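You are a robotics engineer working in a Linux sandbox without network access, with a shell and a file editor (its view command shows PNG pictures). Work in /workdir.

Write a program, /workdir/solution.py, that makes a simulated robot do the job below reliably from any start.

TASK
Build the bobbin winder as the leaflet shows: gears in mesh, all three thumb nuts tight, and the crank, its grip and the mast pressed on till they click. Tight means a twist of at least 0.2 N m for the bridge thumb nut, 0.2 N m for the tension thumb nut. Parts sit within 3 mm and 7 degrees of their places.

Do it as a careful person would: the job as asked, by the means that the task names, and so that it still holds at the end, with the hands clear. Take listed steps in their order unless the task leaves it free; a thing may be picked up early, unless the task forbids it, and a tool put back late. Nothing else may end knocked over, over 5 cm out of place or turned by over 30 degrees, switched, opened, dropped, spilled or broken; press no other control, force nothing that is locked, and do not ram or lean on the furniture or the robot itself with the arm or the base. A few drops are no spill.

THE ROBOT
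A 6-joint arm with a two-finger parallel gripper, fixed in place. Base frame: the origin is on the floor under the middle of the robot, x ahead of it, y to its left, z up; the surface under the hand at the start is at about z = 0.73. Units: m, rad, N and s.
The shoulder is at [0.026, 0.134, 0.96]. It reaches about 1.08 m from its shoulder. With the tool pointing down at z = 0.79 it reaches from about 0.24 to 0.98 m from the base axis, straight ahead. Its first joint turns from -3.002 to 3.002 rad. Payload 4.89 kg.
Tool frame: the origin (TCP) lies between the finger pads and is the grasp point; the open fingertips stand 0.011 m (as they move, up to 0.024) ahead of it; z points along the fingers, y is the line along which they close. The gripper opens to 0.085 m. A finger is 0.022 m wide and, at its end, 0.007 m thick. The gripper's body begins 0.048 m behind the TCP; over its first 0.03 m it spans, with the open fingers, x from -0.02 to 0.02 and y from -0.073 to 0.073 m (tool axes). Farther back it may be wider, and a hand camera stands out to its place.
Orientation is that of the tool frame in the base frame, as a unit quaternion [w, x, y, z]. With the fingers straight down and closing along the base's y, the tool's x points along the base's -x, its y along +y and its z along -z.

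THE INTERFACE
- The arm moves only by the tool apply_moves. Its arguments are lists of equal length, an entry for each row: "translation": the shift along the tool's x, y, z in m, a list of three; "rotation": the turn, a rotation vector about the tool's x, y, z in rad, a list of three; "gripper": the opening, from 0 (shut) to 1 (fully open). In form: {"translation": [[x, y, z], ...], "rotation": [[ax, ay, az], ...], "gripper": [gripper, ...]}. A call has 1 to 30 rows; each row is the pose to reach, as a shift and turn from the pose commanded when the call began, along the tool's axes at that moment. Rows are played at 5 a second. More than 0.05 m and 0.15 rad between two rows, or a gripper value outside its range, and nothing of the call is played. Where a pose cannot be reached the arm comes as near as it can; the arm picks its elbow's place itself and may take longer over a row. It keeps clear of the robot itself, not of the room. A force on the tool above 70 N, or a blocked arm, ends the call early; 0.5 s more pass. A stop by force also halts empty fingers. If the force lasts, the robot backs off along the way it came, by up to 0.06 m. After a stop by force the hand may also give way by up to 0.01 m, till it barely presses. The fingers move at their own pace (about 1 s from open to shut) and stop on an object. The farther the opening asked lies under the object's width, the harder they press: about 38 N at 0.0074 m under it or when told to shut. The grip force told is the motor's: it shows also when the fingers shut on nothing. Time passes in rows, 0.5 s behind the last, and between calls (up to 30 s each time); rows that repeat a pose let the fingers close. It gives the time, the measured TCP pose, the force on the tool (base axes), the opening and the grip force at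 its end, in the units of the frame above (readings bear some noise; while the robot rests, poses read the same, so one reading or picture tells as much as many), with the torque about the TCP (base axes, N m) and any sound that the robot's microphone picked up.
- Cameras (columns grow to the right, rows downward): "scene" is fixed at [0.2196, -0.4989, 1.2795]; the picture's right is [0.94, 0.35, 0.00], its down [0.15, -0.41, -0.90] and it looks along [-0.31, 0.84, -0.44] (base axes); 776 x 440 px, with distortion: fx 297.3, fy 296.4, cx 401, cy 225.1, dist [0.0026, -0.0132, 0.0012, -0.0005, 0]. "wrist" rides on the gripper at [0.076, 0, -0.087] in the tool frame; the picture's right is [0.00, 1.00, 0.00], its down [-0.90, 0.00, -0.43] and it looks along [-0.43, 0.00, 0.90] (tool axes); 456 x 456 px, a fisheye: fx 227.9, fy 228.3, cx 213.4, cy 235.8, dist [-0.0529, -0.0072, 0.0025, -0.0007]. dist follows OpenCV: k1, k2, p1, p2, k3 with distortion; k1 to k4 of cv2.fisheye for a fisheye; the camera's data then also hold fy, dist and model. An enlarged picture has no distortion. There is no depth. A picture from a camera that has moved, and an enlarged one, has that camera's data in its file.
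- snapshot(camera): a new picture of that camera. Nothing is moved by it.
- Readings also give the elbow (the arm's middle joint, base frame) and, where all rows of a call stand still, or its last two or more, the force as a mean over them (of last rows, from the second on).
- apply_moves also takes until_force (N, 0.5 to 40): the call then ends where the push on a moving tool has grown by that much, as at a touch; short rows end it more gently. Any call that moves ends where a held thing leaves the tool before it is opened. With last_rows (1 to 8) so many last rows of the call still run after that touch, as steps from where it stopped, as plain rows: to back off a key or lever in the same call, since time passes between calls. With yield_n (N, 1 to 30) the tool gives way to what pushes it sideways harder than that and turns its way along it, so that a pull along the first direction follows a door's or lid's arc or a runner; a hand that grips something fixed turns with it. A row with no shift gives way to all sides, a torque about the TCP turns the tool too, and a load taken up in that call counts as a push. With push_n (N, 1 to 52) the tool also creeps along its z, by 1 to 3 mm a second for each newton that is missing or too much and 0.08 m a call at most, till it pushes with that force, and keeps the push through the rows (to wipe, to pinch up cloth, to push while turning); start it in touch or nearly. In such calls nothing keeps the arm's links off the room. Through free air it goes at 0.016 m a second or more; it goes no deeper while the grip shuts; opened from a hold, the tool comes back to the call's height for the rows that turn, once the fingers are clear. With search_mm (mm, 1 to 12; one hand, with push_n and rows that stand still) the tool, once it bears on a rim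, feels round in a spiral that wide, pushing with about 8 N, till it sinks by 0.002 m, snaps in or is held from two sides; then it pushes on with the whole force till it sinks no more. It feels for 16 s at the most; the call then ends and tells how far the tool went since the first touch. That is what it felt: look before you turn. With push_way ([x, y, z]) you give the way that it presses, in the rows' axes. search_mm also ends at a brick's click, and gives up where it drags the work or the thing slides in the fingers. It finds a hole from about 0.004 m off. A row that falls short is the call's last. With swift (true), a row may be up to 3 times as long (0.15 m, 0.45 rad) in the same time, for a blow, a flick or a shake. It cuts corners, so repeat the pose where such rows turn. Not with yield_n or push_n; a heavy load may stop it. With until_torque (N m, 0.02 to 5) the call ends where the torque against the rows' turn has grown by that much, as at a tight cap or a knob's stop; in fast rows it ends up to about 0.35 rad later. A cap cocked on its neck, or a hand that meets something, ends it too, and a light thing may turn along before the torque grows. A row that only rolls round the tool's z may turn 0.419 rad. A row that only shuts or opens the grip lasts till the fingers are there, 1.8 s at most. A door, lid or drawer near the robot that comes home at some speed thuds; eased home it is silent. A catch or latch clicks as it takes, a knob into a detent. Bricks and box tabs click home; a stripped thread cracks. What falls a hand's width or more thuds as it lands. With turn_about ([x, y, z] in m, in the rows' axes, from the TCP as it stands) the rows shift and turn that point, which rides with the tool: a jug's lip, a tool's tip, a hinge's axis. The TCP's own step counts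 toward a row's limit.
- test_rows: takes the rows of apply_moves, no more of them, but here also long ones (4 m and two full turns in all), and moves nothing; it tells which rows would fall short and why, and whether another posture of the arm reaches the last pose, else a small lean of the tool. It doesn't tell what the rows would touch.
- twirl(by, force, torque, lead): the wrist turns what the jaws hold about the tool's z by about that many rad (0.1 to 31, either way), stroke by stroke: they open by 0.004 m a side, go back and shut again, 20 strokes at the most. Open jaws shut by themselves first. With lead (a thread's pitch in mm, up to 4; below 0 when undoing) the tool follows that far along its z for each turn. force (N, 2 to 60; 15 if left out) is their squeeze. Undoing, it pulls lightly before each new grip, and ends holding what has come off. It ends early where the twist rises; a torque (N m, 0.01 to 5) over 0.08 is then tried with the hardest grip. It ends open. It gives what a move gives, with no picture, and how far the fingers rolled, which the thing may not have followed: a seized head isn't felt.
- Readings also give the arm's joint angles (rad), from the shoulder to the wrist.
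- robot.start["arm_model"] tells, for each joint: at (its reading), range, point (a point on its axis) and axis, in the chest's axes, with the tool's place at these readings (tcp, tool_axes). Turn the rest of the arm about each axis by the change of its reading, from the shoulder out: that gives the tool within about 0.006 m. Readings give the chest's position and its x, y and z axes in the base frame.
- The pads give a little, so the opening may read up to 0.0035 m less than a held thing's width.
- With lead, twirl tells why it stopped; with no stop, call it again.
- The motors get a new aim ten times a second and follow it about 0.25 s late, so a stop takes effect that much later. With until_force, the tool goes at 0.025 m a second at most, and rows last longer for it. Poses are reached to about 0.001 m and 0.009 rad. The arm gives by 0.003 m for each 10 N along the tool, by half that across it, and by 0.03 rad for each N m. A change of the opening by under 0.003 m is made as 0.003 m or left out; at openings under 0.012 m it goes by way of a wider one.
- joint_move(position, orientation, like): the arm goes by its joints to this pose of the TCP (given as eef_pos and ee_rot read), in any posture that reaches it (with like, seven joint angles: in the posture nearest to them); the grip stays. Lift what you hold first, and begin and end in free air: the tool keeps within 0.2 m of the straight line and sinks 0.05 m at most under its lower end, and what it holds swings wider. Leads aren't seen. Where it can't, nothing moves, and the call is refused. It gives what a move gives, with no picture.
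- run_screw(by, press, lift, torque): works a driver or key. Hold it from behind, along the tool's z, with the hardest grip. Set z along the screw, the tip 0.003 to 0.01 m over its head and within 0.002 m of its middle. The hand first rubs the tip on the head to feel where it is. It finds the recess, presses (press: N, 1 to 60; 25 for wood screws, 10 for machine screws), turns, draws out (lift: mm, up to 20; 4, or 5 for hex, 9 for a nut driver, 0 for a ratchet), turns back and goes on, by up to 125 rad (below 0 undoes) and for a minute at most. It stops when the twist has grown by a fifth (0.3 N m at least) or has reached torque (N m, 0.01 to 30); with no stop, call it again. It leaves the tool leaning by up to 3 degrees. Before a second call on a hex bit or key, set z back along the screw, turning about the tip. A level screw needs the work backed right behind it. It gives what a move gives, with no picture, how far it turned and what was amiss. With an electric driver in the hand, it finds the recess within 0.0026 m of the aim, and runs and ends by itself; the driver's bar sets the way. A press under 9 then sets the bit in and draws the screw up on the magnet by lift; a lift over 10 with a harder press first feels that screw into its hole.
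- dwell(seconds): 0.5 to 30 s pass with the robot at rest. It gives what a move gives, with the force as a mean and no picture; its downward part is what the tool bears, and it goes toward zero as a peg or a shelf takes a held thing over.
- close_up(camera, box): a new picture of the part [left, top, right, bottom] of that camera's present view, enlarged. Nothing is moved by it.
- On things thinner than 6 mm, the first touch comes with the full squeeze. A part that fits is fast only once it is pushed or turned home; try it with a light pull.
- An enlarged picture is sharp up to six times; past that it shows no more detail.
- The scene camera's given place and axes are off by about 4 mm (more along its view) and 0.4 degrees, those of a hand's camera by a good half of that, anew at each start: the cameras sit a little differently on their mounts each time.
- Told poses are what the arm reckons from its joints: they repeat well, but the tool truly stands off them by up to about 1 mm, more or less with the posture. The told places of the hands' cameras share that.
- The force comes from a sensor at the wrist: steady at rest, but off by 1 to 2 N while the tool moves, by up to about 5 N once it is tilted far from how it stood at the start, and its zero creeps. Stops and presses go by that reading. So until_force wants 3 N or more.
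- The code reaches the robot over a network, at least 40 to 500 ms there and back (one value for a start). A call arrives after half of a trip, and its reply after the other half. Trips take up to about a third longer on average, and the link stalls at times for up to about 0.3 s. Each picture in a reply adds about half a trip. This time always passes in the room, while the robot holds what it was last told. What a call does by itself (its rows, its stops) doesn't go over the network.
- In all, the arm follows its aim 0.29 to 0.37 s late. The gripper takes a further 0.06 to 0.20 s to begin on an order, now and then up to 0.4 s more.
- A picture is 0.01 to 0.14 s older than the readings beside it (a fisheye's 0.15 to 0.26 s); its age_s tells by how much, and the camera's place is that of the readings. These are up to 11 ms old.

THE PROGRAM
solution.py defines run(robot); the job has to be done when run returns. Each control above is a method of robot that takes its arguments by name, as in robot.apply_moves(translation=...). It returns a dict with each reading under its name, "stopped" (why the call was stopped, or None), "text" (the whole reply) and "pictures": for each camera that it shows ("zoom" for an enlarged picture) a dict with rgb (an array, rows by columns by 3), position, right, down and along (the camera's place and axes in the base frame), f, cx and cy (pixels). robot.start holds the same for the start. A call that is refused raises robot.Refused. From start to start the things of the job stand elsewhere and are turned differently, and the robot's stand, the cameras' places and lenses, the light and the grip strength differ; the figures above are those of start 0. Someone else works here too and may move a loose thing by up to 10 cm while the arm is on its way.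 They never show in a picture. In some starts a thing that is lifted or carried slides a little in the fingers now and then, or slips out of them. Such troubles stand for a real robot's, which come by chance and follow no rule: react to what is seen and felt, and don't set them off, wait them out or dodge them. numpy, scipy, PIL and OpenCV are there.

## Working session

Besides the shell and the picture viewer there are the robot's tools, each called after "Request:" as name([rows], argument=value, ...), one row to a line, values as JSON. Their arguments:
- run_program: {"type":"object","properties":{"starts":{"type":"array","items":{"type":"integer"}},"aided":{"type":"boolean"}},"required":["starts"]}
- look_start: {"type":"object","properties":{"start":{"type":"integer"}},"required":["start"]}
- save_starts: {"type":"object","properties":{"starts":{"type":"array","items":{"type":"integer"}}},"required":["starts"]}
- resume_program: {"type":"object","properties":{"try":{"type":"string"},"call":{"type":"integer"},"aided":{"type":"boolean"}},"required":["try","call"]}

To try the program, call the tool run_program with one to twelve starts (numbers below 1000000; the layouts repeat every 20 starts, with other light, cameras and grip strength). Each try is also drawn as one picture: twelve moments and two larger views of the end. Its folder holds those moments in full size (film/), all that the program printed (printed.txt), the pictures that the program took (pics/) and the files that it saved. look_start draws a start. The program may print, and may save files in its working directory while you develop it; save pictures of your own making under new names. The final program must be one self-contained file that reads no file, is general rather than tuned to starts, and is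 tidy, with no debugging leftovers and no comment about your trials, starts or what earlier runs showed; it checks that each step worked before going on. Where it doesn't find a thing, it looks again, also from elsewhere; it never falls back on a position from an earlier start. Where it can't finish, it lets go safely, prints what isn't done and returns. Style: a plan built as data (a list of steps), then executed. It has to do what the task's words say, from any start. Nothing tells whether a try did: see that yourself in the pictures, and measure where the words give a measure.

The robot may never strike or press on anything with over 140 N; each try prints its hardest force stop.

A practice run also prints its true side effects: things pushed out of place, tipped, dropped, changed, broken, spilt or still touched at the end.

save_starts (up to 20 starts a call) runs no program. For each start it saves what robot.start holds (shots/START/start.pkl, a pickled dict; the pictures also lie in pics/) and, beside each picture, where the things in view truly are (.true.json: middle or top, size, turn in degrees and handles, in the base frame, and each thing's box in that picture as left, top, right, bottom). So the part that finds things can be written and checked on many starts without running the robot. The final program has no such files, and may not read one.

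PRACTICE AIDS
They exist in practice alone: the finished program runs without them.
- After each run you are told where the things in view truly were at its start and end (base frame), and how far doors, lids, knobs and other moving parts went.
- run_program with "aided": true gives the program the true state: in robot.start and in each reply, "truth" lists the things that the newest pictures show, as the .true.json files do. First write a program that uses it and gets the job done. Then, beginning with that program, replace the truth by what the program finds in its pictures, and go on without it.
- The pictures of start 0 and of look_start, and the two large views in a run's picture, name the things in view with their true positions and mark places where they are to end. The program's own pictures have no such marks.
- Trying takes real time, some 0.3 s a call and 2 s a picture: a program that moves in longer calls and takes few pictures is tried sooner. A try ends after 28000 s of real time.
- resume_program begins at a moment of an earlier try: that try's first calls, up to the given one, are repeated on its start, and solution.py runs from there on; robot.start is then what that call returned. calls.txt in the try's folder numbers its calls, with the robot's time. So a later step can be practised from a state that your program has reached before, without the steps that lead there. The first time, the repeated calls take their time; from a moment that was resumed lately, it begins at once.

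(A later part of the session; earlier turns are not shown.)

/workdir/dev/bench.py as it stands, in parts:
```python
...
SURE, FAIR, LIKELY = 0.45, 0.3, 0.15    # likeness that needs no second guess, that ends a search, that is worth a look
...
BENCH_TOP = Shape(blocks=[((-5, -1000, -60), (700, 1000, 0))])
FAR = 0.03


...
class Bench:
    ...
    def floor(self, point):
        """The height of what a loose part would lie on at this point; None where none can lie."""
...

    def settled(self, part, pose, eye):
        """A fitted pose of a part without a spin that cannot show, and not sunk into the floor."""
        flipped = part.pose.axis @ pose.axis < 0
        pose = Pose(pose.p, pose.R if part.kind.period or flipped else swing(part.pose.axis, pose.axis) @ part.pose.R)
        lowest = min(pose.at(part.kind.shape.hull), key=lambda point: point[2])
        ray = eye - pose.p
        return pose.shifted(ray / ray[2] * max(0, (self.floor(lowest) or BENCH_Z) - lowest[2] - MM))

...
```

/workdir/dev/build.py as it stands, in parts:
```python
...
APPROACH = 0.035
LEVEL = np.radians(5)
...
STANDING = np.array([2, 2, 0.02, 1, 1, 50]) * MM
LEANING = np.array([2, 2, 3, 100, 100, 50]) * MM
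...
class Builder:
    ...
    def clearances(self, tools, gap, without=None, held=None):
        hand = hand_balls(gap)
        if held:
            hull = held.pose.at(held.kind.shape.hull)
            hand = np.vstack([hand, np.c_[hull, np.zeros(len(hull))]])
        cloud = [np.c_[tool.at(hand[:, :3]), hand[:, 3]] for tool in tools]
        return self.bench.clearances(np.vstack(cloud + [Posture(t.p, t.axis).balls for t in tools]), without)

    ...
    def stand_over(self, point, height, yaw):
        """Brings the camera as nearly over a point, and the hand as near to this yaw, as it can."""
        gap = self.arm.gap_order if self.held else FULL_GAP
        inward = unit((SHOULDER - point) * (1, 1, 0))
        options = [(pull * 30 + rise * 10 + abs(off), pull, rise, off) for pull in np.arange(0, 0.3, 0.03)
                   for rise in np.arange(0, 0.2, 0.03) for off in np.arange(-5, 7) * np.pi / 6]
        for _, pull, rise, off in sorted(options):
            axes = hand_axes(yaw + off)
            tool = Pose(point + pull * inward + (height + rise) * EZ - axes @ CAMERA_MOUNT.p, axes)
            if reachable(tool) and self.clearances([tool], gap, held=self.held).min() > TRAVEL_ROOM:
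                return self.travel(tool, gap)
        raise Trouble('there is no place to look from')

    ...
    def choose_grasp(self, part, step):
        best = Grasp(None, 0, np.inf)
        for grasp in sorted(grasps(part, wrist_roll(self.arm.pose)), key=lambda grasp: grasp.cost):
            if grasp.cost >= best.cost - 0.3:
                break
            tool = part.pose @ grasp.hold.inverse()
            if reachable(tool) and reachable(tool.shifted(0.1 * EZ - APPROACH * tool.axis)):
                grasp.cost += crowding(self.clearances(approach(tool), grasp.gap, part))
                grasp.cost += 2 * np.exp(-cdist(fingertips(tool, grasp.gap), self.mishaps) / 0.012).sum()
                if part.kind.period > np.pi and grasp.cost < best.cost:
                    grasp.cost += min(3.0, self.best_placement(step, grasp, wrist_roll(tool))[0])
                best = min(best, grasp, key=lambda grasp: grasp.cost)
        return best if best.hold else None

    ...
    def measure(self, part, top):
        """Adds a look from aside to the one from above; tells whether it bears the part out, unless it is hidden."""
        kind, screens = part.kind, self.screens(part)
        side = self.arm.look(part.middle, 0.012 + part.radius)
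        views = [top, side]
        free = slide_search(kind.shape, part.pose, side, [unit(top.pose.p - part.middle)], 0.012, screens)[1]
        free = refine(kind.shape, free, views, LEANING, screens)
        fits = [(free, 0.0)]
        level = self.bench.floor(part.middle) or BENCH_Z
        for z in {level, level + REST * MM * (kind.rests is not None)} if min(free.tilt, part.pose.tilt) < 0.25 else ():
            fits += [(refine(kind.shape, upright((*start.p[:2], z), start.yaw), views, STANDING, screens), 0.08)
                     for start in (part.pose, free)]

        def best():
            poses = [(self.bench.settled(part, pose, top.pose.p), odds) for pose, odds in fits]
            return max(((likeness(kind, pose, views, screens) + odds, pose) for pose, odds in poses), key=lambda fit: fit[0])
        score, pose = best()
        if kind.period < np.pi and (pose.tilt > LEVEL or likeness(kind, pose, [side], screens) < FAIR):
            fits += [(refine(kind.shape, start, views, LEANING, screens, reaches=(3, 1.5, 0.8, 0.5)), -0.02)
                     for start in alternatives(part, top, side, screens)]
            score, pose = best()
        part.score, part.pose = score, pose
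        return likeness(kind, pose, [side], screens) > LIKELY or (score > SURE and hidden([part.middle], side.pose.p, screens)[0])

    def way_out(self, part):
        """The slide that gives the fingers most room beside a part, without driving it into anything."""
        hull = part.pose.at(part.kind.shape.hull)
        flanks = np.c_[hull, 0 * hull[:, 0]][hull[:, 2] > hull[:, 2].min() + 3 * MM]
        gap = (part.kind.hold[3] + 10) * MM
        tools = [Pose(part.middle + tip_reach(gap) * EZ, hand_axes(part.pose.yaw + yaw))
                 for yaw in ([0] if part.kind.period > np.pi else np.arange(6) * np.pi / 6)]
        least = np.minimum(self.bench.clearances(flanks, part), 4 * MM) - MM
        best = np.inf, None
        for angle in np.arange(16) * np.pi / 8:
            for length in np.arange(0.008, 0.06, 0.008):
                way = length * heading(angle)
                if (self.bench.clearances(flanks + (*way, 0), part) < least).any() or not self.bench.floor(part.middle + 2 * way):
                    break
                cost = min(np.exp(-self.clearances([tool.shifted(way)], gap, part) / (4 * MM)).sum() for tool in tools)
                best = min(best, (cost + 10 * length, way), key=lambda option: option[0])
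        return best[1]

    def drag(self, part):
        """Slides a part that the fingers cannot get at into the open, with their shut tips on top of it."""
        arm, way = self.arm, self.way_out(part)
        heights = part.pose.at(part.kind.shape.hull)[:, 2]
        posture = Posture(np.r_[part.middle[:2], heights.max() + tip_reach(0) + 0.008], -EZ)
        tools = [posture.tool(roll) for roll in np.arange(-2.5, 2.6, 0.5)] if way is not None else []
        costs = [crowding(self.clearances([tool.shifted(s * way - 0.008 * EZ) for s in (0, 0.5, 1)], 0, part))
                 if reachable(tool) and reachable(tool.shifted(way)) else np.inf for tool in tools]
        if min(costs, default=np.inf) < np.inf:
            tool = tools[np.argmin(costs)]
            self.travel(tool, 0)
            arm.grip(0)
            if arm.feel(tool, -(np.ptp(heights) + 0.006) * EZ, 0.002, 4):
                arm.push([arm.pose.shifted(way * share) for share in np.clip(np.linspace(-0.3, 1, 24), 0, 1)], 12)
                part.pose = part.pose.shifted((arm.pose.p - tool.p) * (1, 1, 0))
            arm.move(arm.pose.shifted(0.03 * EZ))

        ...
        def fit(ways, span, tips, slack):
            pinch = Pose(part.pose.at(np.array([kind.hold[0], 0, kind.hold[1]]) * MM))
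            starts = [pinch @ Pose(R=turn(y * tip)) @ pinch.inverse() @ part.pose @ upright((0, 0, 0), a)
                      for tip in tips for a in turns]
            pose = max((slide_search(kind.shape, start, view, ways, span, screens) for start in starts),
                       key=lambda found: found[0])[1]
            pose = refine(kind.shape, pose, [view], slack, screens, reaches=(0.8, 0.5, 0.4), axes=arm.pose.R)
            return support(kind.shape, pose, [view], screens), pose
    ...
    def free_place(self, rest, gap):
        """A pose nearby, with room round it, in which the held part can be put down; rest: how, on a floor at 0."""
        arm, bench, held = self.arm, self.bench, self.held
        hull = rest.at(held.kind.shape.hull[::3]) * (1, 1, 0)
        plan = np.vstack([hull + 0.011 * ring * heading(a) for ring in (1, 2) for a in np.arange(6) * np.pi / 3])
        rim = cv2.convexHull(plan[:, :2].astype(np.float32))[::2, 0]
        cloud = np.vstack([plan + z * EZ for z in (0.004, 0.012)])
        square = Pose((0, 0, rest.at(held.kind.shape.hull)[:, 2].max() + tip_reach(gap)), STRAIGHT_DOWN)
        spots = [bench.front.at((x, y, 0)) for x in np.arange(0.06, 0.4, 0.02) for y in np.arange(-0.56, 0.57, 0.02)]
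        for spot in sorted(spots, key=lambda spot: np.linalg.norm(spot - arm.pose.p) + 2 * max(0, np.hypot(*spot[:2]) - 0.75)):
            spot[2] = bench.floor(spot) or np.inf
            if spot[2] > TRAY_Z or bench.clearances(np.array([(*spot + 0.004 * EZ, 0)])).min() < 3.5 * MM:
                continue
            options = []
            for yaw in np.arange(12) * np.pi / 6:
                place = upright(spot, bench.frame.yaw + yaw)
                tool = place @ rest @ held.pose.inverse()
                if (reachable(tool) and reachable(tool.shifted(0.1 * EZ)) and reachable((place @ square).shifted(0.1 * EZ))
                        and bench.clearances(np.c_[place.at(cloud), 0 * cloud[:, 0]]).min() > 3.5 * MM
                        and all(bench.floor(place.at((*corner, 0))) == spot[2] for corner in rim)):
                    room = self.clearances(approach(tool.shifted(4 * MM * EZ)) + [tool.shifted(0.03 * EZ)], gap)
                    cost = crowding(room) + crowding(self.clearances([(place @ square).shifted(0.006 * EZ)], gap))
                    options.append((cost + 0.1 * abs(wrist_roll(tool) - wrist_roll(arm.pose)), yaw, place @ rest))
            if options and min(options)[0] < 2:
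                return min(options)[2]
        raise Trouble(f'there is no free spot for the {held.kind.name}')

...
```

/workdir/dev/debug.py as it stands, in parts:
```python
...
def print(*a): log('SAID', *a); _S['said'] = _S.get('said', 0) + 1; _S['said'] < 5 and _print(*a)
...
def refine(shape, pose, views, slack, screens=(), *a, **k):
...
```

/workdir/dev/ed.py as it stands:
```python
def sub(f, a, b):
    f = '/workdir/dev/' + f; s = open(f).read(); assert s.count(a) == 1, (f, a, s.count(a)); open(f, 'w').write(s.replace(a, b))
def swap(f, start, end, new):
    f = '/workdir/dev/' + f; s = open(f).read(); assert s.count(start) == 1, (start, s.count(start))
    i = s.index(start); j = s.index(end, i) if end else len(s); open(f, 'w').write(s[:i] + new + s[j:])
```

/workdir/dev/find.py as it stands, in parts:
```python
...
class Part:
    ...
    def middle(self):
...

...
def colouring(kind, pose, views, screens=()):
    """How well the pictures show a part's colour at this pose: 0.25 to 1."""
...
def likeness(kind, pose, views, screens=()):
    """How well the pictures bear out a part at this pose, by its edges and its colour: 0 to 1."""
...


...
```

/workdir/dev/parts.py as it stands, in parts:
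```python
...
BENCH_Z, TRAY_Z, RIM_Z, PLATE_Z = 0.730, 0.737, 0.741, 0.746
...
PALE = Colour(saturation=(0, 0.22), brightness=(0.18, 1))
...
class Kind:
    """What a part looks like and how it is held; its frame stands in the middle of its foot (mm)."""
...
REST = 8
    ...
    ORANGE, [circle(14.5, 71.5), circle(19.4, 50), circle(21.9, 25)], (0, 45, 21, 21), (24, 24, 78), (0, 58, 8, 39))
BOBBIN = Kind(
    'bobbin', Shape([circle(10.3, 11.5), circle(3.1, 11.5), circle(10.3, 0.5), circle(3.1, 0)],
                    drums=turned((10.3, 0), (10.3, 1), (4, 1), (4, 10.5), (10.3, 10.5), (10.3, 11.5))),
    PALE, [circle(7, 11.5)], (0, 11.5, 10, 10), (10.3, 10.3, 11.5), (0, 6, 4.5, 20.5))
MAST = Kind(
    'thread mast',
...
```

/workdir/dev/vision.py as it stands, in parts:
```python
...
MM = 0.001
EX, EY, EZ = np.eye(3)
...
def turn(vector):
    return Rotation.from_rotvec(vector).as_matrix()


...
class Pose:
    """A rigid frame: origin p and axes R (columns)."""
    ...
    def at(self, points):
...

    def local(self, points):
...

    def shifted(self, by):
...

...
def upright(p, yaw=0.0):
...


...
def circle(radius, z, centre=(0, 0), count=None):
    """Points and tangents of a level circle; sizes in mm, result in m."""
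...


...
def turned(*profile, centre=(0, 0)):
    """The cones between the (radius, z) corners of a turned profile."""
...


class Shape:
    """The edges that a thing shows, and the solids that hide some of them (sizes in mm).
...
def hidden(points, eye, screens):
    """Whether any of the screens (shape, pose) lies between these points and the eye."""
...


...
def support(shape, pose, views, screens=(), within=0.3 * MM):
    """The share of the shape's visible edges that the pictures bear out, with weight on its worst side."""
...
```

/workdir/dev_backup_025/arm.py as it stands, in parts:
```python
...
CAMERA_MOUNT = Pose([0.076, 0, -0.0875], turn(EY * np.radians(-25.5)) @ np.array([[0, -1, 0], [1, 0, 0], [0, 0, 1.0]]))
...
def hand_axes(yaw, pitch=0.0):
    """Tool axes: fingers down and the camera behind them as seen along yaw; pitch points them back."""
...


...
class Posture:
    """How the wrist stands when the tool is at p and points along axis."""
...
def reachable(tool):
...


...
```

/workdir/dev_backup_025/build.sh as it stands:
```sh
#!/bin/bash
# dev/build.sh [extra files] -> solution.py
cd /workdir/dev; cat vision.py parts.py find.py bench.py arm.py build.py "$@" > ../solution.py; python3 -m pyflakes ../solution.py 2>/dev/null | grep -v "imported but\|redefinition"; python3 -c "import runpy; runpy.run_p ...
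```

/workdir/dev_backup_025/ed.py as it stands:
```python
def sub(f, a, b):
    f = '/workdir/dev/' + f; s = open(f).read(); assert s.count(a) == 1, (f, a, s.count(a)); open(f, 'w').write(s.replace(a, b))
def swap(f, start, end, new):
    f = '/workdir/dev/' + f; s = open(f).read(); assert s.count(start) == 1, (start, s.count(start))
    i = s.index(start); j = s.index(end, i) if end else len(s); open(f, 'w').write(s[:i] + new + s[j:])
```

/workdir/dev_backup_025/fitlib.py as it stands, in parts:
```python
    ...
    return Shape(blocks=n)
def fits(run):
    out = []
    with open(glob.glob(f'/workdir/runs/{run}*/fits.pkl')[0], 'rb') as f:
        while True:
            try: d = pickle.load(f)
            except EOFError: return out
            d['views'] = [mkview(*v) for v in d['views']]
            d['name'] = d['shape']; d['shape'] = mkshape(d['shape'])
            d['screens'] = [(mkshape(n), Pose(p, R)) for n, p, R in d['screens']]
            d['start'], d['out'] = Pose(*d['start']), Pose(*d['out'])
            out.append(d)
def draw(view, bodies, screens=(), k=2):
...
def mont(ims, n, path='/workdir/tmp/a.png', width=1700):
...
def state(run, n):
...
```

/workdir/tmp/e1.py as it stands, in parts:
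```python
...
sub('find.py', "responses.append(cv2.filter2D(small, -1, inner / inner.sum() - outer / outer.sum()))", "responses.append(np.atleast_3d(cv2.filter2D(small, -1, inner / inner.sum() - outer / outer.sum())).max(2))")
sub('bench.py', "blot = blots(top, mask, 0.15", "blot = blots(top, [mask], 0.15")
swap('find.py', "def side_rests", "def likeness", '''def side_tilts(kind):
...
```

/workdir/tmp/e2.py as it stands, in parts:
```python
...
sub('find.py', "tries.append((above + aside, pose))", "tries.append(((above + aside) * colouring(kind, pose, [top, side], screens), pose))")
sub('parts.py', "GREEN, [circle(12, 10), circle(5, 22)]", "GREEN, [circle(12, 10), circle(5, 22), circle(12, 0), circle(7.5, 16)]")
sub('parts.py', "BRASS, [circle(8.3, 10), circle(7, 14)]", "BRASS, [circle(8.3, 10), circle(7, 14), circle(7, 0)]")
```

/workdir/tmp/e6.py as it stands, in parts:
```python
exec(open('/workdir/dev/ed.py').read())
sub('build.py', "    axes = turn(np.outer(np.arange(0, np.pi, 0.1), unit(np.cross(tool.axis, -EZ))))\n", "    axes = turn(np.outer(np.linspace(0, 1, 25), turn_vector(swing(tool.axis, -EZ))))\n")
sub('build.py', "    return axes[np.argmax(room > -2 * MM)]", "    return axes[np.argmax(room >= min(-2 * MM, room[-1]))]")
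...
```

View /workdir/tmp/a.png

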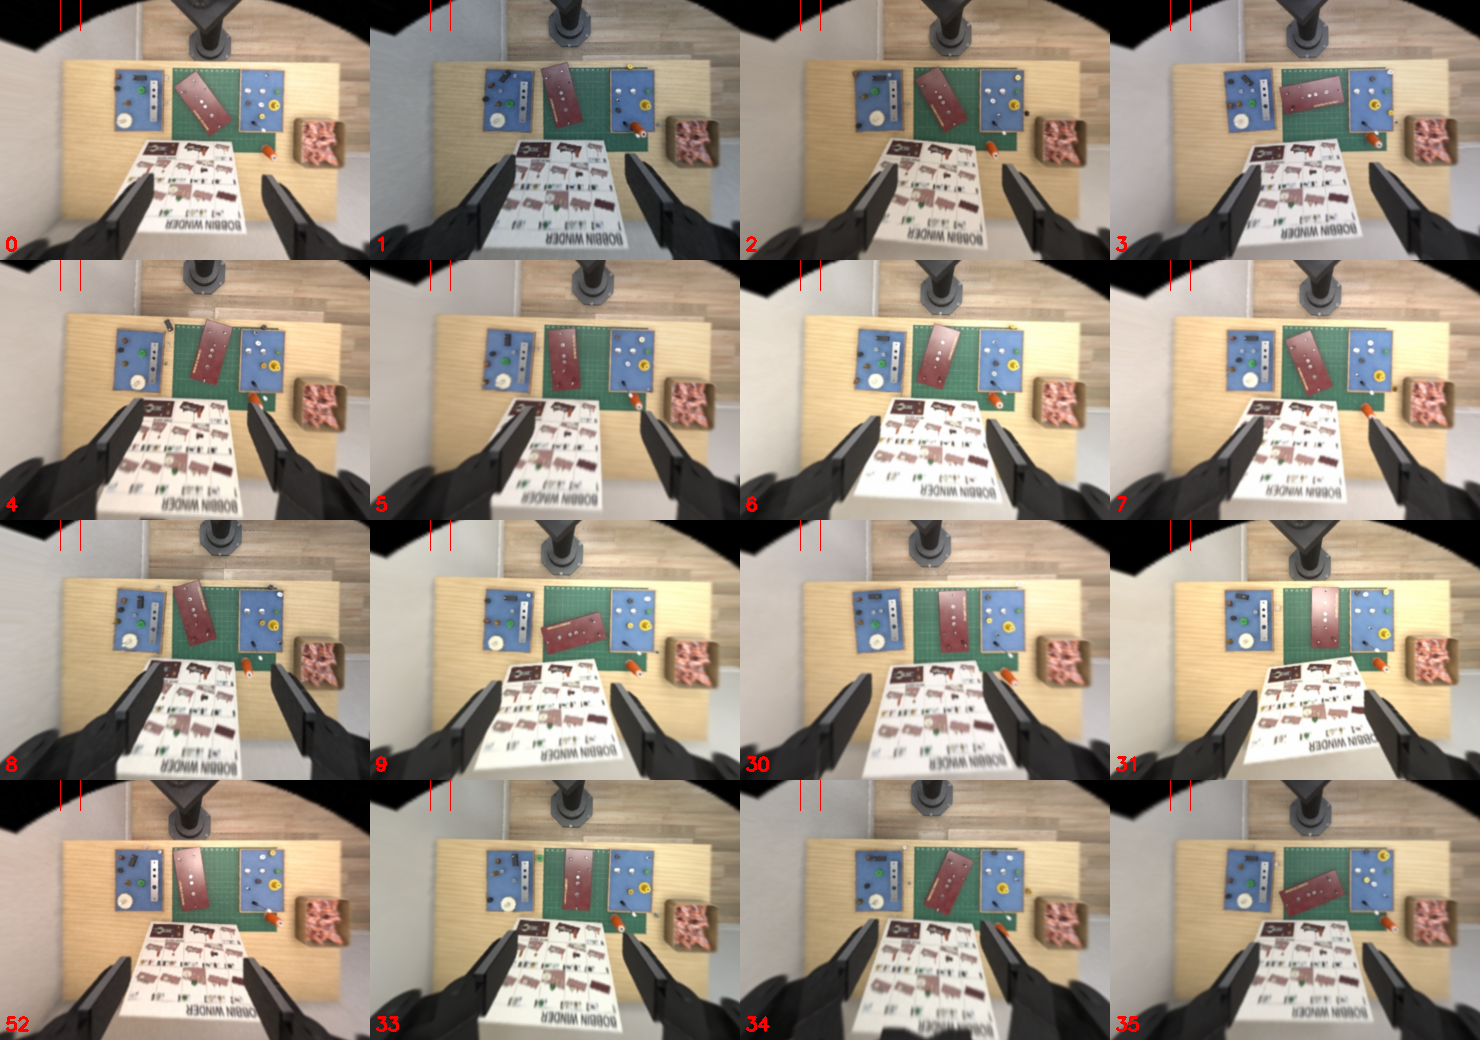

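```bash
cd /workdir && cat > tmp/e.py <<'E'
exec(open('/workdir/dev/ed.py').read())
s = open('/workdir/dev/build.py').read()
import re
print(s.count('reachable('))
s = s.replace('if (reachable(tool) and reachable(tool.shifted(0.1 * EZ)) and reachable((place @ square).shifted(0.1 * EZ))',
              'if (bench.admits(tool, tool.shifted(0.1 * EZ - APPROACH * tool.axis), (place @ square).shifted(0.1 * EZ))')
s = s.replace('if reachable(tool) and reachable(tool.shifted(0.1 * EZ - APPROACH * tool.axis)):', 'if self.bench.admits(tool, tool.shifted(0.1 * EZ - APPROACH * tool.axis)):')
s = s.replace('if reachable(tool) and reachable(tool.shifted(way))', 'if self.bench.admits(tool, tool.shifted(way))')
s = s.replace('reachable(tool)', 'self.bench.admits(tool)')
print(s.count('reachable('))
open('/workdir/dev/build.py', 'w').write(s)
sub('bench.py', 'FAR = 0.03\n', 'HALF_LENGTH = 0.68      # of the bench; beyond its ends there may be a wall\nFAR = 0.03\n')
sub('bench.py', '    def settled(self', '''    def admits(self, *tools):
        """Whether the arm reaches these poses of the tool without standing out over the ends of the bench."""
        for tool in tools:
            cloud = np.vstack([Posture(tool.p, tool.axis).balls, (*tool.at(CAMERA_MOUNT.p), 0.045)])
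            if not reachable(tool) or (np.abs(self.front.local(cloud[:, :3])[:, 1]) + cloud[:, 3]).max() > HALF_LENGTH:
                return False
        return True

    def settled(self''')
sub('build.py', """            if spot[2] > TRAY_Z or bench.clearances(np.array([(*spot + 0.004 * EZ, 0)])).min() < 3.5 * MM:
""", """            if (spot[2] > TRAY_Z or bench.clearances(np.array([(*spot + 0.004 * EZ, 0)])).min() < 3.5 * MM
                    or (cdist([spot], self.mishaps) < 0.05).any()):
""")
E
python3 tmp/e.py; cat > tmp/t9.py <<'E'
exec(open('/workdir/dev/fitlib.py').read())
F = fits('026_start6'); ims = []
L = [d for d in F if d['who'] == 'locate' and d['name'] == 'GRIP'][3:7]
ims += [draw(d['views'][0], [(d['shape'], d['out'])], d['screens']) for d in L]
L = [d for d in F if d['who'] == 'measure' and d['name'] == 'CONE' and d['slack'][3] > 0.05]
print([(d['fn'], round(np.degrees(d['out'].tilt))) for d in L][::5])
d = L[12]; ims += [draw(v, [(d['shape'], d['out'])], d['screens']) for v in d['views']]; print(d['fn'], d['out'].p, np.degrees(d['out'].tilt))
F = fits('026_start9')
L = [d for d in F if d['who'] == 'measure' and d['name'] == 'BOBBIN' and d['slack'][3] > 0.05]
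d = L[1]; ims += [draw(v, [(d['shape'], d['out'])], d['screens']) for v in d['views']]; print(d['fn'], d['out'].p, np.degrees(d['out'].tilt))
mont(ims, 4, width=1400)
E
python3 tmp/t9.py
```

```text
9
0bash: 10732 Killed                     python3 tmp/t9.py
```

```bash
cd /workdir && cat > tmp/e.py <<'E'
exec(open('/workdir/dev/ed.py').read())
sub('fitlib.py', 'def fits(run):\n    out = []', 'def fits(run, want=lambda d: True, most=9999):\n    out = []')
sub('fitlib.py', "            d['views'] = [mkview", "            if len(out) >= most: return out\n            if not want(d): continue\n            d['views'] = [mkview")
E
python3 tmp/e.py; cat > tmp/t9.py <<'E'
exec(open('/workdir/dev/fitlib.py').read())
w = lambda who, name: lambda d: d['who'] == who and str(d['shape']) == name and (who != 'measure' or d['slack'][3] > 0.05)
ims = [draw(d['views'][0], [(d['shape'], d['out'])], d['screens']) for d in fits('026_start6', w('locate', 'GRIP'), 7)[3:7]]
L = fits('026_start6', w('measure', 'CONE'), 16)
print([(d['fn'], round(np.degrees(d['out'].tilt))) for d in L])
d = L[13]; ims += [draw(v, [(d['shape'], d['out'])], d['screens']) for v in d['views']]; print(d['fn'], d['out'].p, np.degrees(d['out'].tilt))
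d = fits('026_start9', w('measure', 'BOBBIN'), 3)[1]; ims += [draw(v, [(d['shape'], d['out'])], d['screens']) for v in d['views']]; print(d['fn'], d['out'].p, np.degrees(d['out'].tilt))
mont(ims, 4, width=1400)
E
python3 tmp/t9.py
```

```text
[('o803', 0), ('o812', 96), ('o814', 94), ('o816', 98), ('o818', 94), ('o820', 94), ('o822', 47), ('o824', 95), ('o826', 95), ('o828', 100), ('o830', 100), ('o832', 95), ('o834', 83), ('o838', 7), ('o844', 2), ('o846', 26)]
o838 [0.35 0.52 0.73] 6.57519631463574
o234 [0.5  0.58 0.74] 88.80061609797832
```

View /workdir/tmp/a.png

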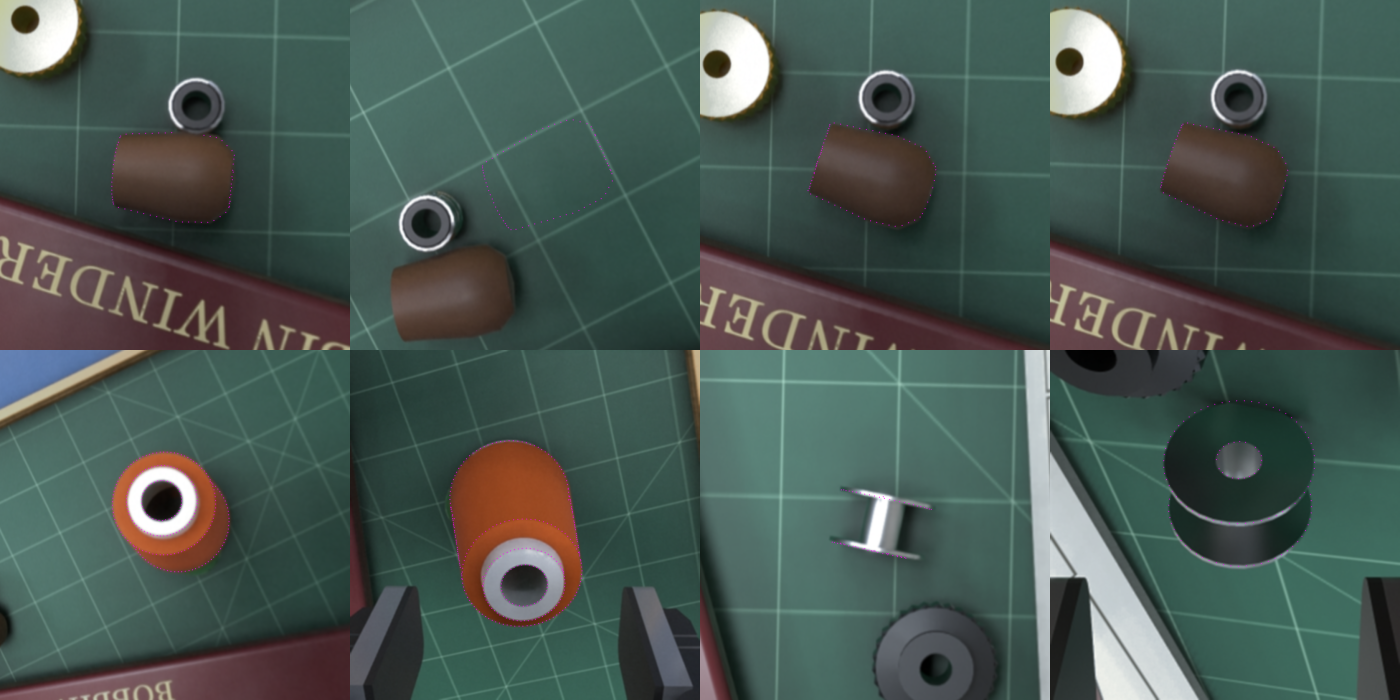

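```bash
cd /workdir && cat > tmp/e.py <<'E'
exec(open('/workdir/dev/ed.py').read())
sub('build.py', """                    or (cdist([spot], self.mishaps) < 0.05).any()):""", """                    or cdist([spot[:2]], shunned).min() < 0.05):""")
sub('build.py', """        spots = [bench.front.at((x, y, 0)) for x in np.arange(0.06, 0.4""", """        shunned = np.vstack([self.mishaps, arm.pose.at(held.middle)])[:, :2]
        spots = [bench.front.at((x, y, 0)) for x in np.arange(0.06, 0.4""")
sub('build.py', '"""A pose nearby, with room round it,', '"""A new pose nearby, with room round it,')
swap('parts.py', "BOBBIN = Kind(", "MAST = Kind(", """BOBBIN = Kind(
    'bobbin', Shape([circle(10.3, 11.5), circle(3.1, 11.5), circle(10.3, 0.5), circle(3.1, 0)], turned((3.7, 1), (3.7, 10.5)),
                    turned((10.3, 0), (10.3, 1)) + turned((10.3, 10.5), (10.3, 11.5))),
    PALE, [circle(7, 11.5), circle(3.7, 4), circle(3.7, 7.5)], (0, 11.5, 10, 10), (10.3, 10.3, 11.5), (0, 6, 4.5, 20.5))
""")
swap('build.py', "        fits = [(free, 0.0)]", "    def way_out", """        fits = [(free, 0.0)]
        level = self.bench.floor(part.middle) or BENCH_Z
        stands = [(upright((*start.p[:2], z), start.yaw), 0.08) for start in (part.pose, free)
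                  for z in {level, level + REST * MM * (kind.rests is not None)}]
        stands += [(Pose((*part.middle[:2], level + kind.size[2] * MM), free.R @ turn(EX * np.pi)), 0.04)] * kind.headstand
        if min(np.sin(free.tilt), np.sin(part.pose.tilt)) < 0.25:
            fits += [(refine(kind.shape, start, views, STANDING, screens), odds) for start, odds in stands]

        def merit(pose):
            edges = 0.35 * support(kind.shape, pose, [top], screens) + 0.65 * support(kind.shape, pose, [side], screens)
            return edges * colouring(kind, pose, views, screens)

        def best():
            poses = [(self.bench.settled(part, pose, top.pose.p), odds) for pose, odds in fits]
            return max(((merit(pose) + odds, pose) for pose, odds in poses), key=lambda fit: fit[0])
        score, pose = best()
        if kind.period < np.pi and (pose.tilt > LEVEL or likeness(kind, pose, [side], screens) < FAIR):
            fits += [(refine(kind.shape, start, views, LEANING, screens, reaches=(3, 1.5, 0.8, 0.5)), -0.02)
                     for start in alternatives(part, top, side, screens)]
            score, pose = best()
        part.score, part.pose = score, pose
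        if hidden([part.middle], side.pose.p, screens)[0] and likeness(kind, pose, [top], screens) > SURE:
            return True
        return support(kind.shape, pose, [side], screens) * colouring(kind, pose, views, screens) > LIKELY

""")
sub('build.py', "Pose((*part.middle[:2], level + kind.size[2] * MM), free.R @ turn(EX * np.pi))", "Pose((*part.middle[:2], level + kind.size[2] * MM), hand_axes(free.yaw))")
E
python3 tmp/e.py; cat > tmp/t4.py <<'E'
exec(open('/workdir/dev/fitlib.py').read())
import time, types
run = sys.argv[1]; only = sys.argv[2] if len(sys.argv) > 2 else ''
n = min(int(f.split('_')[-1][:-4]) for f in glob.glob(f'/workdir/runs/{run}*/state_*.pkl'))
b = state(run, n); prev = None; cnt = 0; seen = 0; last = None
_alt = alternatives; calls = [0]
def alternatives(*a): calls[0] += 1; return _alt(*a)
flag = [False]
def want(d):
    if only not in str(d['shape']): return False
    if d['who'] == 'locate': flag[0] = True; return True
    if d['who'] == 'measure' and flag[0]: flag[0] = False; return True
    return False
for d in fits(run, want, 60):
    if d['who'] == 'measure' and d['slack'][3] > 0.05:
        kind = globals()[d['name']]
        part = Part(kind, d['start']); part.pose = b.bench.settled(part, prev['out'] if prev and prev['name'] == d['name'] else d['start'], d['views'][0].pose.p)
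        b.screens = lambda without=None: d['screens']; b.arm.look = lambda *a: d['views'][1]
        t0 = part.pose.tilt; c = calls[0]; t = time.time()
        ok = b.measure(part, d['views'][0]); cnt += 1
        if only or abs(part.pose.tilt - t0) > 0.2 or not ok or part.score < 0.3:
            print(run[4:], d['fn'], d['name'], ok, f'{np.degrees(t0):.0f}->{np.degrees(part.pose.tilt):.0f} sc {part.score:.2f}', (part.middle / MM).round(), f'{time.time()-t:.0f}s')
    if d['who'] == 'locate': prev = d
print(run, cnt, 'measures', calls[0], 'searched')
E
(python3 tmp/t4.py 026_start8 NUT; python3 tmp/t4.py 026_start9 NUT; python3 tmp/t4.py 026_start9 BOBBIN | head -5) > tmp/o1.txt 2>&1 & (for r in $(ls -d runs/024* | head -8); do python3 tmp/t4.py $(basename $r); done) > tmp/o2.txt 2>&1; wait; cat tmp/o1.txt tmp/o2.txt | cut -c1-120
```

```text
start8 o004 BLACK_NUT True 0->0 sc 0.49 [786. 108. 744.] 0s
start8 o013 BLACK_NUT True 0->180 sc 0.30 [429. 422. 737.] 3s
start8 o030 BLACK_NUT True 0->180 sc 0.27 [428. 423. 737.] 3s
start8 o048 BLACK_NUT True 0->180 sc 0.31 [429. 422. 737.] 3s
start8 o066 BRASS_NUT True 0->0 sc 0.67 [340. 631. 744.] 0s
start8 o078 BRASS_NUT True 87->91 sc 0.51 [608. 250. 743.] 3s
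start8 o104 BRASS_NUT True 0->0 sc 0.66 [639. 320. 737.] 0s
026_start8 7 measures 4 searched
start9 o004 BLACK_NUT True 0->0 sc 0.57 [102. 581. 744.] 0s
start9 o013 BLACK_NUT True 0->180 sc 0.38 [528. 564. 737.] 4s
start9 o030 BLACK_NUT True 0->180 sc 0.38 [528. 564. 737.] 4s
start9 o056 BLACK_NUT True 0->0 sc 0.52 [602. 100. 744.] 0s
start9 o064 BRASS_NUT True 0->0 sc 0.68 [187. 663. 744.] 0s
start9 o073 BRASS_NUT True 0->0 sc 0.55 [436. 641. 737.] 4s
026_start9 6 measures 3 searched
start9 o225 BOBBIN True 0->0 sc 0.83 [ 34. 632. 743.] 0s
start9 o234 BOBBIN True 88->93 sc 0.60 [499. 577. 740.] 3s
start9 o271 BOBBIN True 88->93 sc 0.73 [499. 578. 740.] 3s
start9 o310 BOBBIN False 96->47 sc 0.03 [300. 626. 756.] 2s
start9 o323 BOBBIN False 94->96 sc 0.11 [297. 596. 756.] 3s
024_start35 11 measures 1 searched
024_start36 20 measures 1 searched
start37 o052 SPACER True 17->0 sc 0.74 [517. 125. 744.] 0s
start37 o133 CRANK False 3->0 sc 0.11 [530. 529. 759.] 0s
start37 o140 CRANK False 1->0 sc 0.16 [527. 527. 744.] 0s
start37 o152 CRANK False 3->0 sc 0.15 [531. 530. 743.] 0s
start37 o159 CRANK False 2->0 sc 0.16 [529. 528. 744.] 0s
start37 o168 CRANK False 7->0 sc 0.15 [530. 530. 744.] 0s
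start37 o183 CRANK False 0->0 sc 0.10 [530. 529. 759.] 0s
start37 o190 CRANK False 0->0 sc 0.16 [528. 528. 743.] 0s
start37 o199 CRANK False 3->0 sc 0.15 [531. 530. 743.] 0s
start37 o206 CRANK False 1->0 sc 0.10 [526. 527. 759.] 0s
start37 o214 CRANK False 2->2 sc 0.26 [444. 508. 794.] 0s
024_start37 23 measures 1 searched
024_start38 30 measures 2 searched
start39 o028 MIDDLE_GEAR False 0->0 sc 0.08 [718. 334. 748.] 16s
start39 o058 SPACER True 112->26 sc 0.12 [302. 506. 745.] 2s
start39 o061 SPACER False 88->88 sc 0.16 [293. 515. 750.] 2s
start39 o068 SPACER True 13->0 sc 0.75 [596. 190. 737.] 0s
start39 o130 BLACK_NUT False 0->0 sc 0.20 [266. 696. 744.] 4s
start39 o137 BLACK_NUT False 0->0 sc 0.19 [267. 696. 744.] 4s
start39 o151 BLACK_NUT False 90->31 sc 0.09 [596. 658. 759.] 3s
start39 o154 BLACK_NUT False 90->93 sc 0.03 [616. 671. 750.] 3s
start39 o158 BLACK_NUT False 88->94 sc 0.03 [592. 665. 758.] 3s
start39 o161 BLACK_NUT False 81->79 sc 0.05 [589. 653. 768.] 3s
start39 o165 BLACK_NUT False 88->95 sc 0.04 [592. 665. 758.] 3s
start39 o168 BLACK_NUT False 78->79 sc 0.04 [589. 653. 768.] 3s
start39 o172 BLACK_NUT False 88->27 sc 0.07 [622. 658. 748.] 3s
start39 o175 BLACK_NUT False 88->39 sc 0.07 [624. 656. 768.] 3s
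start39 o181 BLACK_NUT False 90->82 sc 0.02 [612. 665. 761.] 3s
start39 o184 BLACK_NUT False 88->92 sc 0.02 [603. 664. 758.] 3s
start39 o196 BLACK_NUT True 98->58 sc 0.11 [413. 949. 751.] 3s
start39 o199 BLACK_NUT False 99->96 sc 0.01 [414. 950. 743.] 3s
start39 o211 BLACK_NUT False 91->97 sc 0.02 [495. 314. 743.] 4s
start39 o214 BLACK_NUT False 87->100 sc 0.02 [498. 319. 743.] 4s
start39 o226 BLACK_NUT False 99->91 sc 0.02 [352. 567. 763.] 3s
start39 o229 BLACK_NUT False 88->88 sc 0.02 [374. 562. 758.] 3s
start39 o250 BLACK_NUT False 80->91 sc 0.06 [430. 824. 753.] 3s
024_start39 29 measures 22 searched
start43 o016 LARGE_GEAR False 0->0 sc 0.11 [699. 243. 762.] 23s
024_start43 20 measures 2 searched
024_start48 21 measures 2 searched
start52 o052 SPACER False 0->0 sc 0.25 [377. 178. 744.] 3s
start52 o059 SPACER False 0->86 sc 0.10 [377. 183. 744.] 3s
024_start52 7 measures 2 searched
```

```bash
cd /workdir && cat > tmp/e.py <<'E'
exec(open('/workdir/dev/ed.py').read())
swap('build.py', "        def merit(pose):", "        score, pose = best()\n        if kind.period", """        def best():
            poses = [(self.bench.settled(part, pose, top.pose.p), odds) for pose, odds in fits]
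            return max(((likeness(kind, pose, views + [side], screens) + odds, pose) for pose, odds in poses),
                       key=lambda fit: fit[0])
""")
swap('build.py', "        if hidden([part.middle], side.pose.p, screens)[0] and likeness", "    def way_out", """        aside = support(kind.shape, pose, [side], screens) * colouring(kind, pose, views, screens)
        return min(score, aside) > LIKELY or (score > SURE and hidden([part.middle], side.pose.p, screens)[0])

""")
E
python3 tmp/e.py; (python3 tmp/t4.py 026_start8 BLACK_NUT; python3 dev/dry.py 024_start35 024_start36 024_start37 024_start38) > tmp/o1.txt 2>&1 & python3 dev/dry.py 024_start43 024_start48 026_start6 026_start9 > tmp/o2.txt 2>&1; wait; cat tmp/o1.txt tmp/o2.txt | cut -c1-250; dev/build.sh debug.py
```

```text
start8 o004 BLACK_NUT True 0->0 sc 0.49 [786. 108. 744.] 1s
start8 o013 BLACK_NUT False 0->0 sc 0.29 [429. 422. 737.] 4s
start8 o030 BLACK_NUT False 0->0 sc 0.26 [429. 423. 737.] 4s
start8 o048 BLACK_NUT True 0->0 sc 0.30 [429. 423. 737.] 4s
026_start8 4 measures 3 searched
024_start35 crank grip:5.4/0.0/p60/2s
024_start36 left spacer:3.0/0.5/p0/6s  thread cone:2.3/0.0/p12/1s
024_start37 left spacer:2.0/0.0/p0/1s  crank grip:6.2/0.0/p60/3s
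024_start38 crank grip:4.5/0.0/p60/1s  tension thumb nut:2.7/0.0/p12/5s
024_start43 crank:1.1/0.0/p0/0s  crank grip:6.1/0.0/p60/3s  spring:2.5/0.5/p0/5s
024_start48 right thumb nut:2.0/0.0/p0/1s  crank:0.5/0.0/p0/0s  crank grip:4.6/0.0/p60/1s
026_start6 crank grip:6.1/0.0/p60/3s  tension thumb nut:1.8/0.0/p0/1s  bobbin:3.9/0.0/p12/14s
026_start9 crank grip:3.8/0.0/p48/1s
```

```bash
cd /workdir && grep -n "def measure" -A34 dev/build.py && cat > tmp/t10.py <<'E'
exec(open('/workdir/dev/fitlib.py').read())
for run in sys.argv[1:]:
    n = min(int(f.split('_')[-1][:-4]) for f in glob.glob(f'/workdir/runs/{run}*/state_*.pkl'))
    b = state(run, n); flag = [False]
    def want(d):
        if 'NUT' not in str(d['shape']): return False
        if d['who'] == 'locate': flag[0] = True; return False
        if d['who'] == 'measure' and flag[0]: flag[0] = False; return True
        return False
    for d in fits(run, want, 7):
        kind = globals()[d['name']]; V, S = d['views'], d['screens']; free = d['out']
        if np.sin(free.tilt) > 0.25: continue
        mid = Part(kind, free).middle; level = b.bench.floor(mid) or BENCH_Z; out = []
        for st in (upright((*mid[:2], level), 0), Pose((*mid[:2], level + 0.014), hand_axes(0))):
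            p = refine(kind.shape, st, V, STANDING, S)
            out.append(' '.join(f'{x:.2f}' for x in [support(kind.shape, p, [v], S) for v in V] + [colouring(kind, p, V, S)]))
        print(run[4:], d['fn'], d['name'][:5], f'sunk {(level - free.p[2]) / MM:4.1f} | up', out[0], '| head', out[1])
E
python3 tmp/t10.py 026_start8 026_start9 026_start7 024_start36 024_start43 024_start48
```

```text
339:    def measure(self, part, top):
340-        """Adds a look from aside to the one from above; tells whether it bears the part out, unless it is hidden."""
341-        kind, screens = part.kind, self.screens(part)
342-        side = self.arm.look(part.middle, 0.012 + part.radius)
343-        views = [top, side]
344-        free = slide_search(kind.shape, part.pose, side, [unit(top.pose.p - part.middle)], 0.012, screens)[1]
345-        free = refine(kind.shape, free, views, LEANING, screens)
346-        fits = [(free, 0.0)]
347-        level = self.bench.floor(part.middle) or BENCH_Z
348-        stands = [(upright((*start.p[:2], z), start.yaw), 0.08) for start in (part.pose, free)
349-                  for z in {level, level + REST * MM * (kind.rests is not None)}]
350-        stands += [(Pose((*part.middle[:2], level + kind.size[2] * MM), hand_axes(free.yaw)), 0.04)] * kind.headstand
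351-        if min(np.sin(free.tilt), np.sin(part.pose.tilt)) < 0.25:
352-            fits += [(refine(kind.shape, start, views, STANDING, screens), odds) for start, odds in stands]
353-
354-        def best():
355-            poses = [(self.bench.settled(part, pose, top.pose.p), odds) for pose, odds in fits]
356-            return max(((likeness(kind, pose, views + [side], screens) + odds, pose) for pose, odds in poses),
357-                       key=lambda fit: fit[0])
358-        score, pose = best()
359-        if kind.period < np.pi and (pose.tilt > LEVEL or likeness(kind, pose, [side], screens) < FAIR):
360-            fits += [(refine(kind.shape, start, views, LEANING, screens, reaches=(3, 1.5, 0.8, 0.5)), -0.02)
361-                     for start in alternatives(part, top, side, screens)]
362-            score, pose = best()
363-        part.score, part.pose = score, pose
364-        aside = support(kind.shape, pose, [side], screens) * colouring(kind, pose, views, screens)
365-        return min(score, aside) > LIKELY or (score > SURE and hidden([part.middle], side.pose.p, screens)[0])
366-
367-    def way_out(self, part):
368-        """The slide that gives the fingers most room beside a part, without driving it into anything."""
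369-        hull = part.pose.at(part.kind.shape.hull)
370-        flanks = np.c_[hull, 0 * hull[:, 0]][hull[:, 2] > hull[:, 2].min() + 3 * MM]
371-        gap = (part.kind.hold[3] + 10) * MM
372-        tools = [Pose(part.middle + tip_reach(gap) * EZ, hand_axes(part.pose.yaw + yaw))
373-                 for yaw in ([0] if part.kind.period > np.pi else np.arange(6) * np.pi / 6)]
start8 o004 BLACK sunk  0.1 | up 0.40 0.44 1.00 | head 0.27 0.14 1.00
start8 o013 BLACK sunk  4.9 | up 0.34 0.15 1.00 | head 0.30 0.29 0.91
start8 o030 BLACK sunk  5.5 | up 0.34 0.11 1.00 | head 0.30 0.22 0.93
start8 o048 BLACK sunk  4.7 | up 0.33 0.15 1.00 | head 0.31 0.30 0.90
start8 o066 BRASS sunk  0.5 | up 0.77 0.51 0.98 | head 0.51 0.13 0.88
start8 o104 BRASS sunk  0.1 | up 0.78 0.47 0.99 | head 0.52 0.12 0.89
start9 o004 BLACK sunk  0.4 | up 0.55 0.46 1.00 | head 0.43 0.10 0.95
start9 o013 BLACK sunk  4.4 | up 0.46 0.11 1.00 | head 0.36 0.31 1.00
start9 o030 BLACK sunk  4.4 | up 0.45 0.12 1.00 | head 0.40 0.33 1.00
start9 o056 BLACK sunk -0.8 | up 0.46 0.42 1.00 | head 0.34 0.10 0.95
start9 o064 BRASS sunk  0.0 | up 0.85 0.49 0.97 | head 0.52 0.08 0.89
start9 o073 BRASS sunk -0.8 | up 0.78 0.37 0.96 | head 0.43 0.08 0.89
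start7 o004 BLACK sunk -0.4 | up 0.51 0.38 1.00 | head 0.33 0.12 0.96
start7 o030 BLACK sunk  0.8 | up 0.60 0.40 1.00 | head 0.35 0.13 0.95
start36 o080 BLACK sunk  0.1 | up 0.58 0.45 1.00 | head 0.35 0.13 0.90
start36 o094 BLACK sunk  0.7 | up 0.48 0.23 1.00 | head 0.46 0.09 0.94
start36 o206 BRASS sunk  0.2 | up 0.76 0.55 1.00 | head 0.49 0.13 1.00
start43 o080 BLACK sunk -0.2 | up 0.47 0.55 1.00 | head 0.34 0.14 0.93
start43 o094 BLACK sunk -0.8 | up 0.49 0.44 1.00 | head 0.40 0.12 0.90
start43 o210 BRASS sunk  0.2 | up 0.87 0.53 1.00 | head 0.57 0.11 0.94
start48 o086 BLACK sunk  0.1 | up 0.73 0.43 1.00 | head 0.51 0.12 1.00
start48 o104 BLACK sunk  0.1 | up 0.64 0.41 1.00 | head 0.40 0.14 1.00
start48 o227 BRASS sunk -0.3 | up 0.69 0.51 0.98 | head 0.40 0.14 0.88
```

```bash
cd /workdir && cat > tmp/e.py <<'E'
exec(open('/workdir/dev/ed.py').read())
swap('build.py', "        stands = [(upright((*start.p[:2], z), start.yaw), 0.08)", "        def best():", """        if min(np.sin(free.tilt), np.sin(part.pose.tilt)) < 0.25:
            stands = [upright((*start.p[:2], z), start.yaw) for start in (part.pose, free)
                      for z in {level, level + REST * MM * (kind.rests is not None)}]
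            stands += [Pose((*part.middle[:2], level + kind.size[2] * MM), hand_axes(free.yaw))] * kind.headstand
            stands = [refine(kind.shape, start, views, STANDING, screens) for start in stands]
            way_up = max(stands, key=lambda pose: support(kind.shape, pose, [side], screens)).axis
            fits += [(pose, 0.08) for pose in stands if pose.axis @ way_up > 0]

""")
E
python3 tmp/e.py; (python3 tmp/t4.py 026_start8 NUT; python3 tmp/t4.py 026_start9 NUT;  python3 tmp/t4.py 026_start8 MIDDLE) > tmp/o1.txt 2>&1 & (for r in 024_start35 024_start36 024_start38 024_start48; do python3 tmp/t4.py $r; done) > tmp/o2.txt 2>&1; wait; cat tmp/o1.txt tmp/o2.txt | cut -c1-100; dev/build.sh debug.py; grep -c "juggle\|_KINDS" solution.py
```

```text
start8 o004 BLACK_NUT True 0->0 sc 0.49 [786. 108. 744.] 0s
start8 o013 BLACK_NUT True 0->180 sc 0.33 [429. 422. 737.] 3s
start8 o030 BLACK_NUT True 0->180 sc 0.30 [428. 423. 737.] 3s
start8 o048 BLACK_NUT True 0->180 sc 0.33 [429. 422. 737.] 3s
start8 o066 BRASS_NUT True 0->0 sc 0.63 [340. 631. 744.] 0s
start8 o078 BRASS_NUT True 87->91 sc 0.51 [608. 250. 743.] 3s
start8 o104 BRASS_NUT True 0->0 sc 0.62 [639. 320. 737.] 0s
026_start8 7 measures 4 searched
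start9 o004 BLACK_NUT True 0->0 sc 0.57 [102. 581. 744.] 0s
start9 o013 BLACK_NUT True 0->180 sc 0.40 [528. 564. 737.] 3s
start9 o030 BLACK_NUT True 0->180 sc 0.40 [528. 564. 737.] 3s
start9 o056 BLACK_NUT True 0->0 sc 0.52 [602. 100. 744.] 0s
start9 o064 BRASS_NUT True 0->0 sc 0.64 [187. 663. 744.] 0s
start9 o073 BRASS_NUT True 0->0 sc 0.53 [436. 641. 737.] 3s
026_start9 6 measures 3 searched
start8 o272 MIDDLE_GEAR True 0->0 sc 0.69 [767. 224. 748.] 0s
start8 o283 MIDDLE_GEAR True 91->90 sc 0.66 [788. 403. 749.] 15s
start8 o296 MIDDLE_GEAR True 90->90 sc 0.58 [787. 404. 750.] 14s
start8 o310 MIDDLE_GEAR True 0->0 sc 0.81 [710. 390. 741.] 0s
026_start8 4 measures 2 searched
024_start35 11 measures 1 searched
024_start36 20 measures 1 searched
024_start38 30 measures 1 searched
024_start48 21 measures 2 searched
0
```

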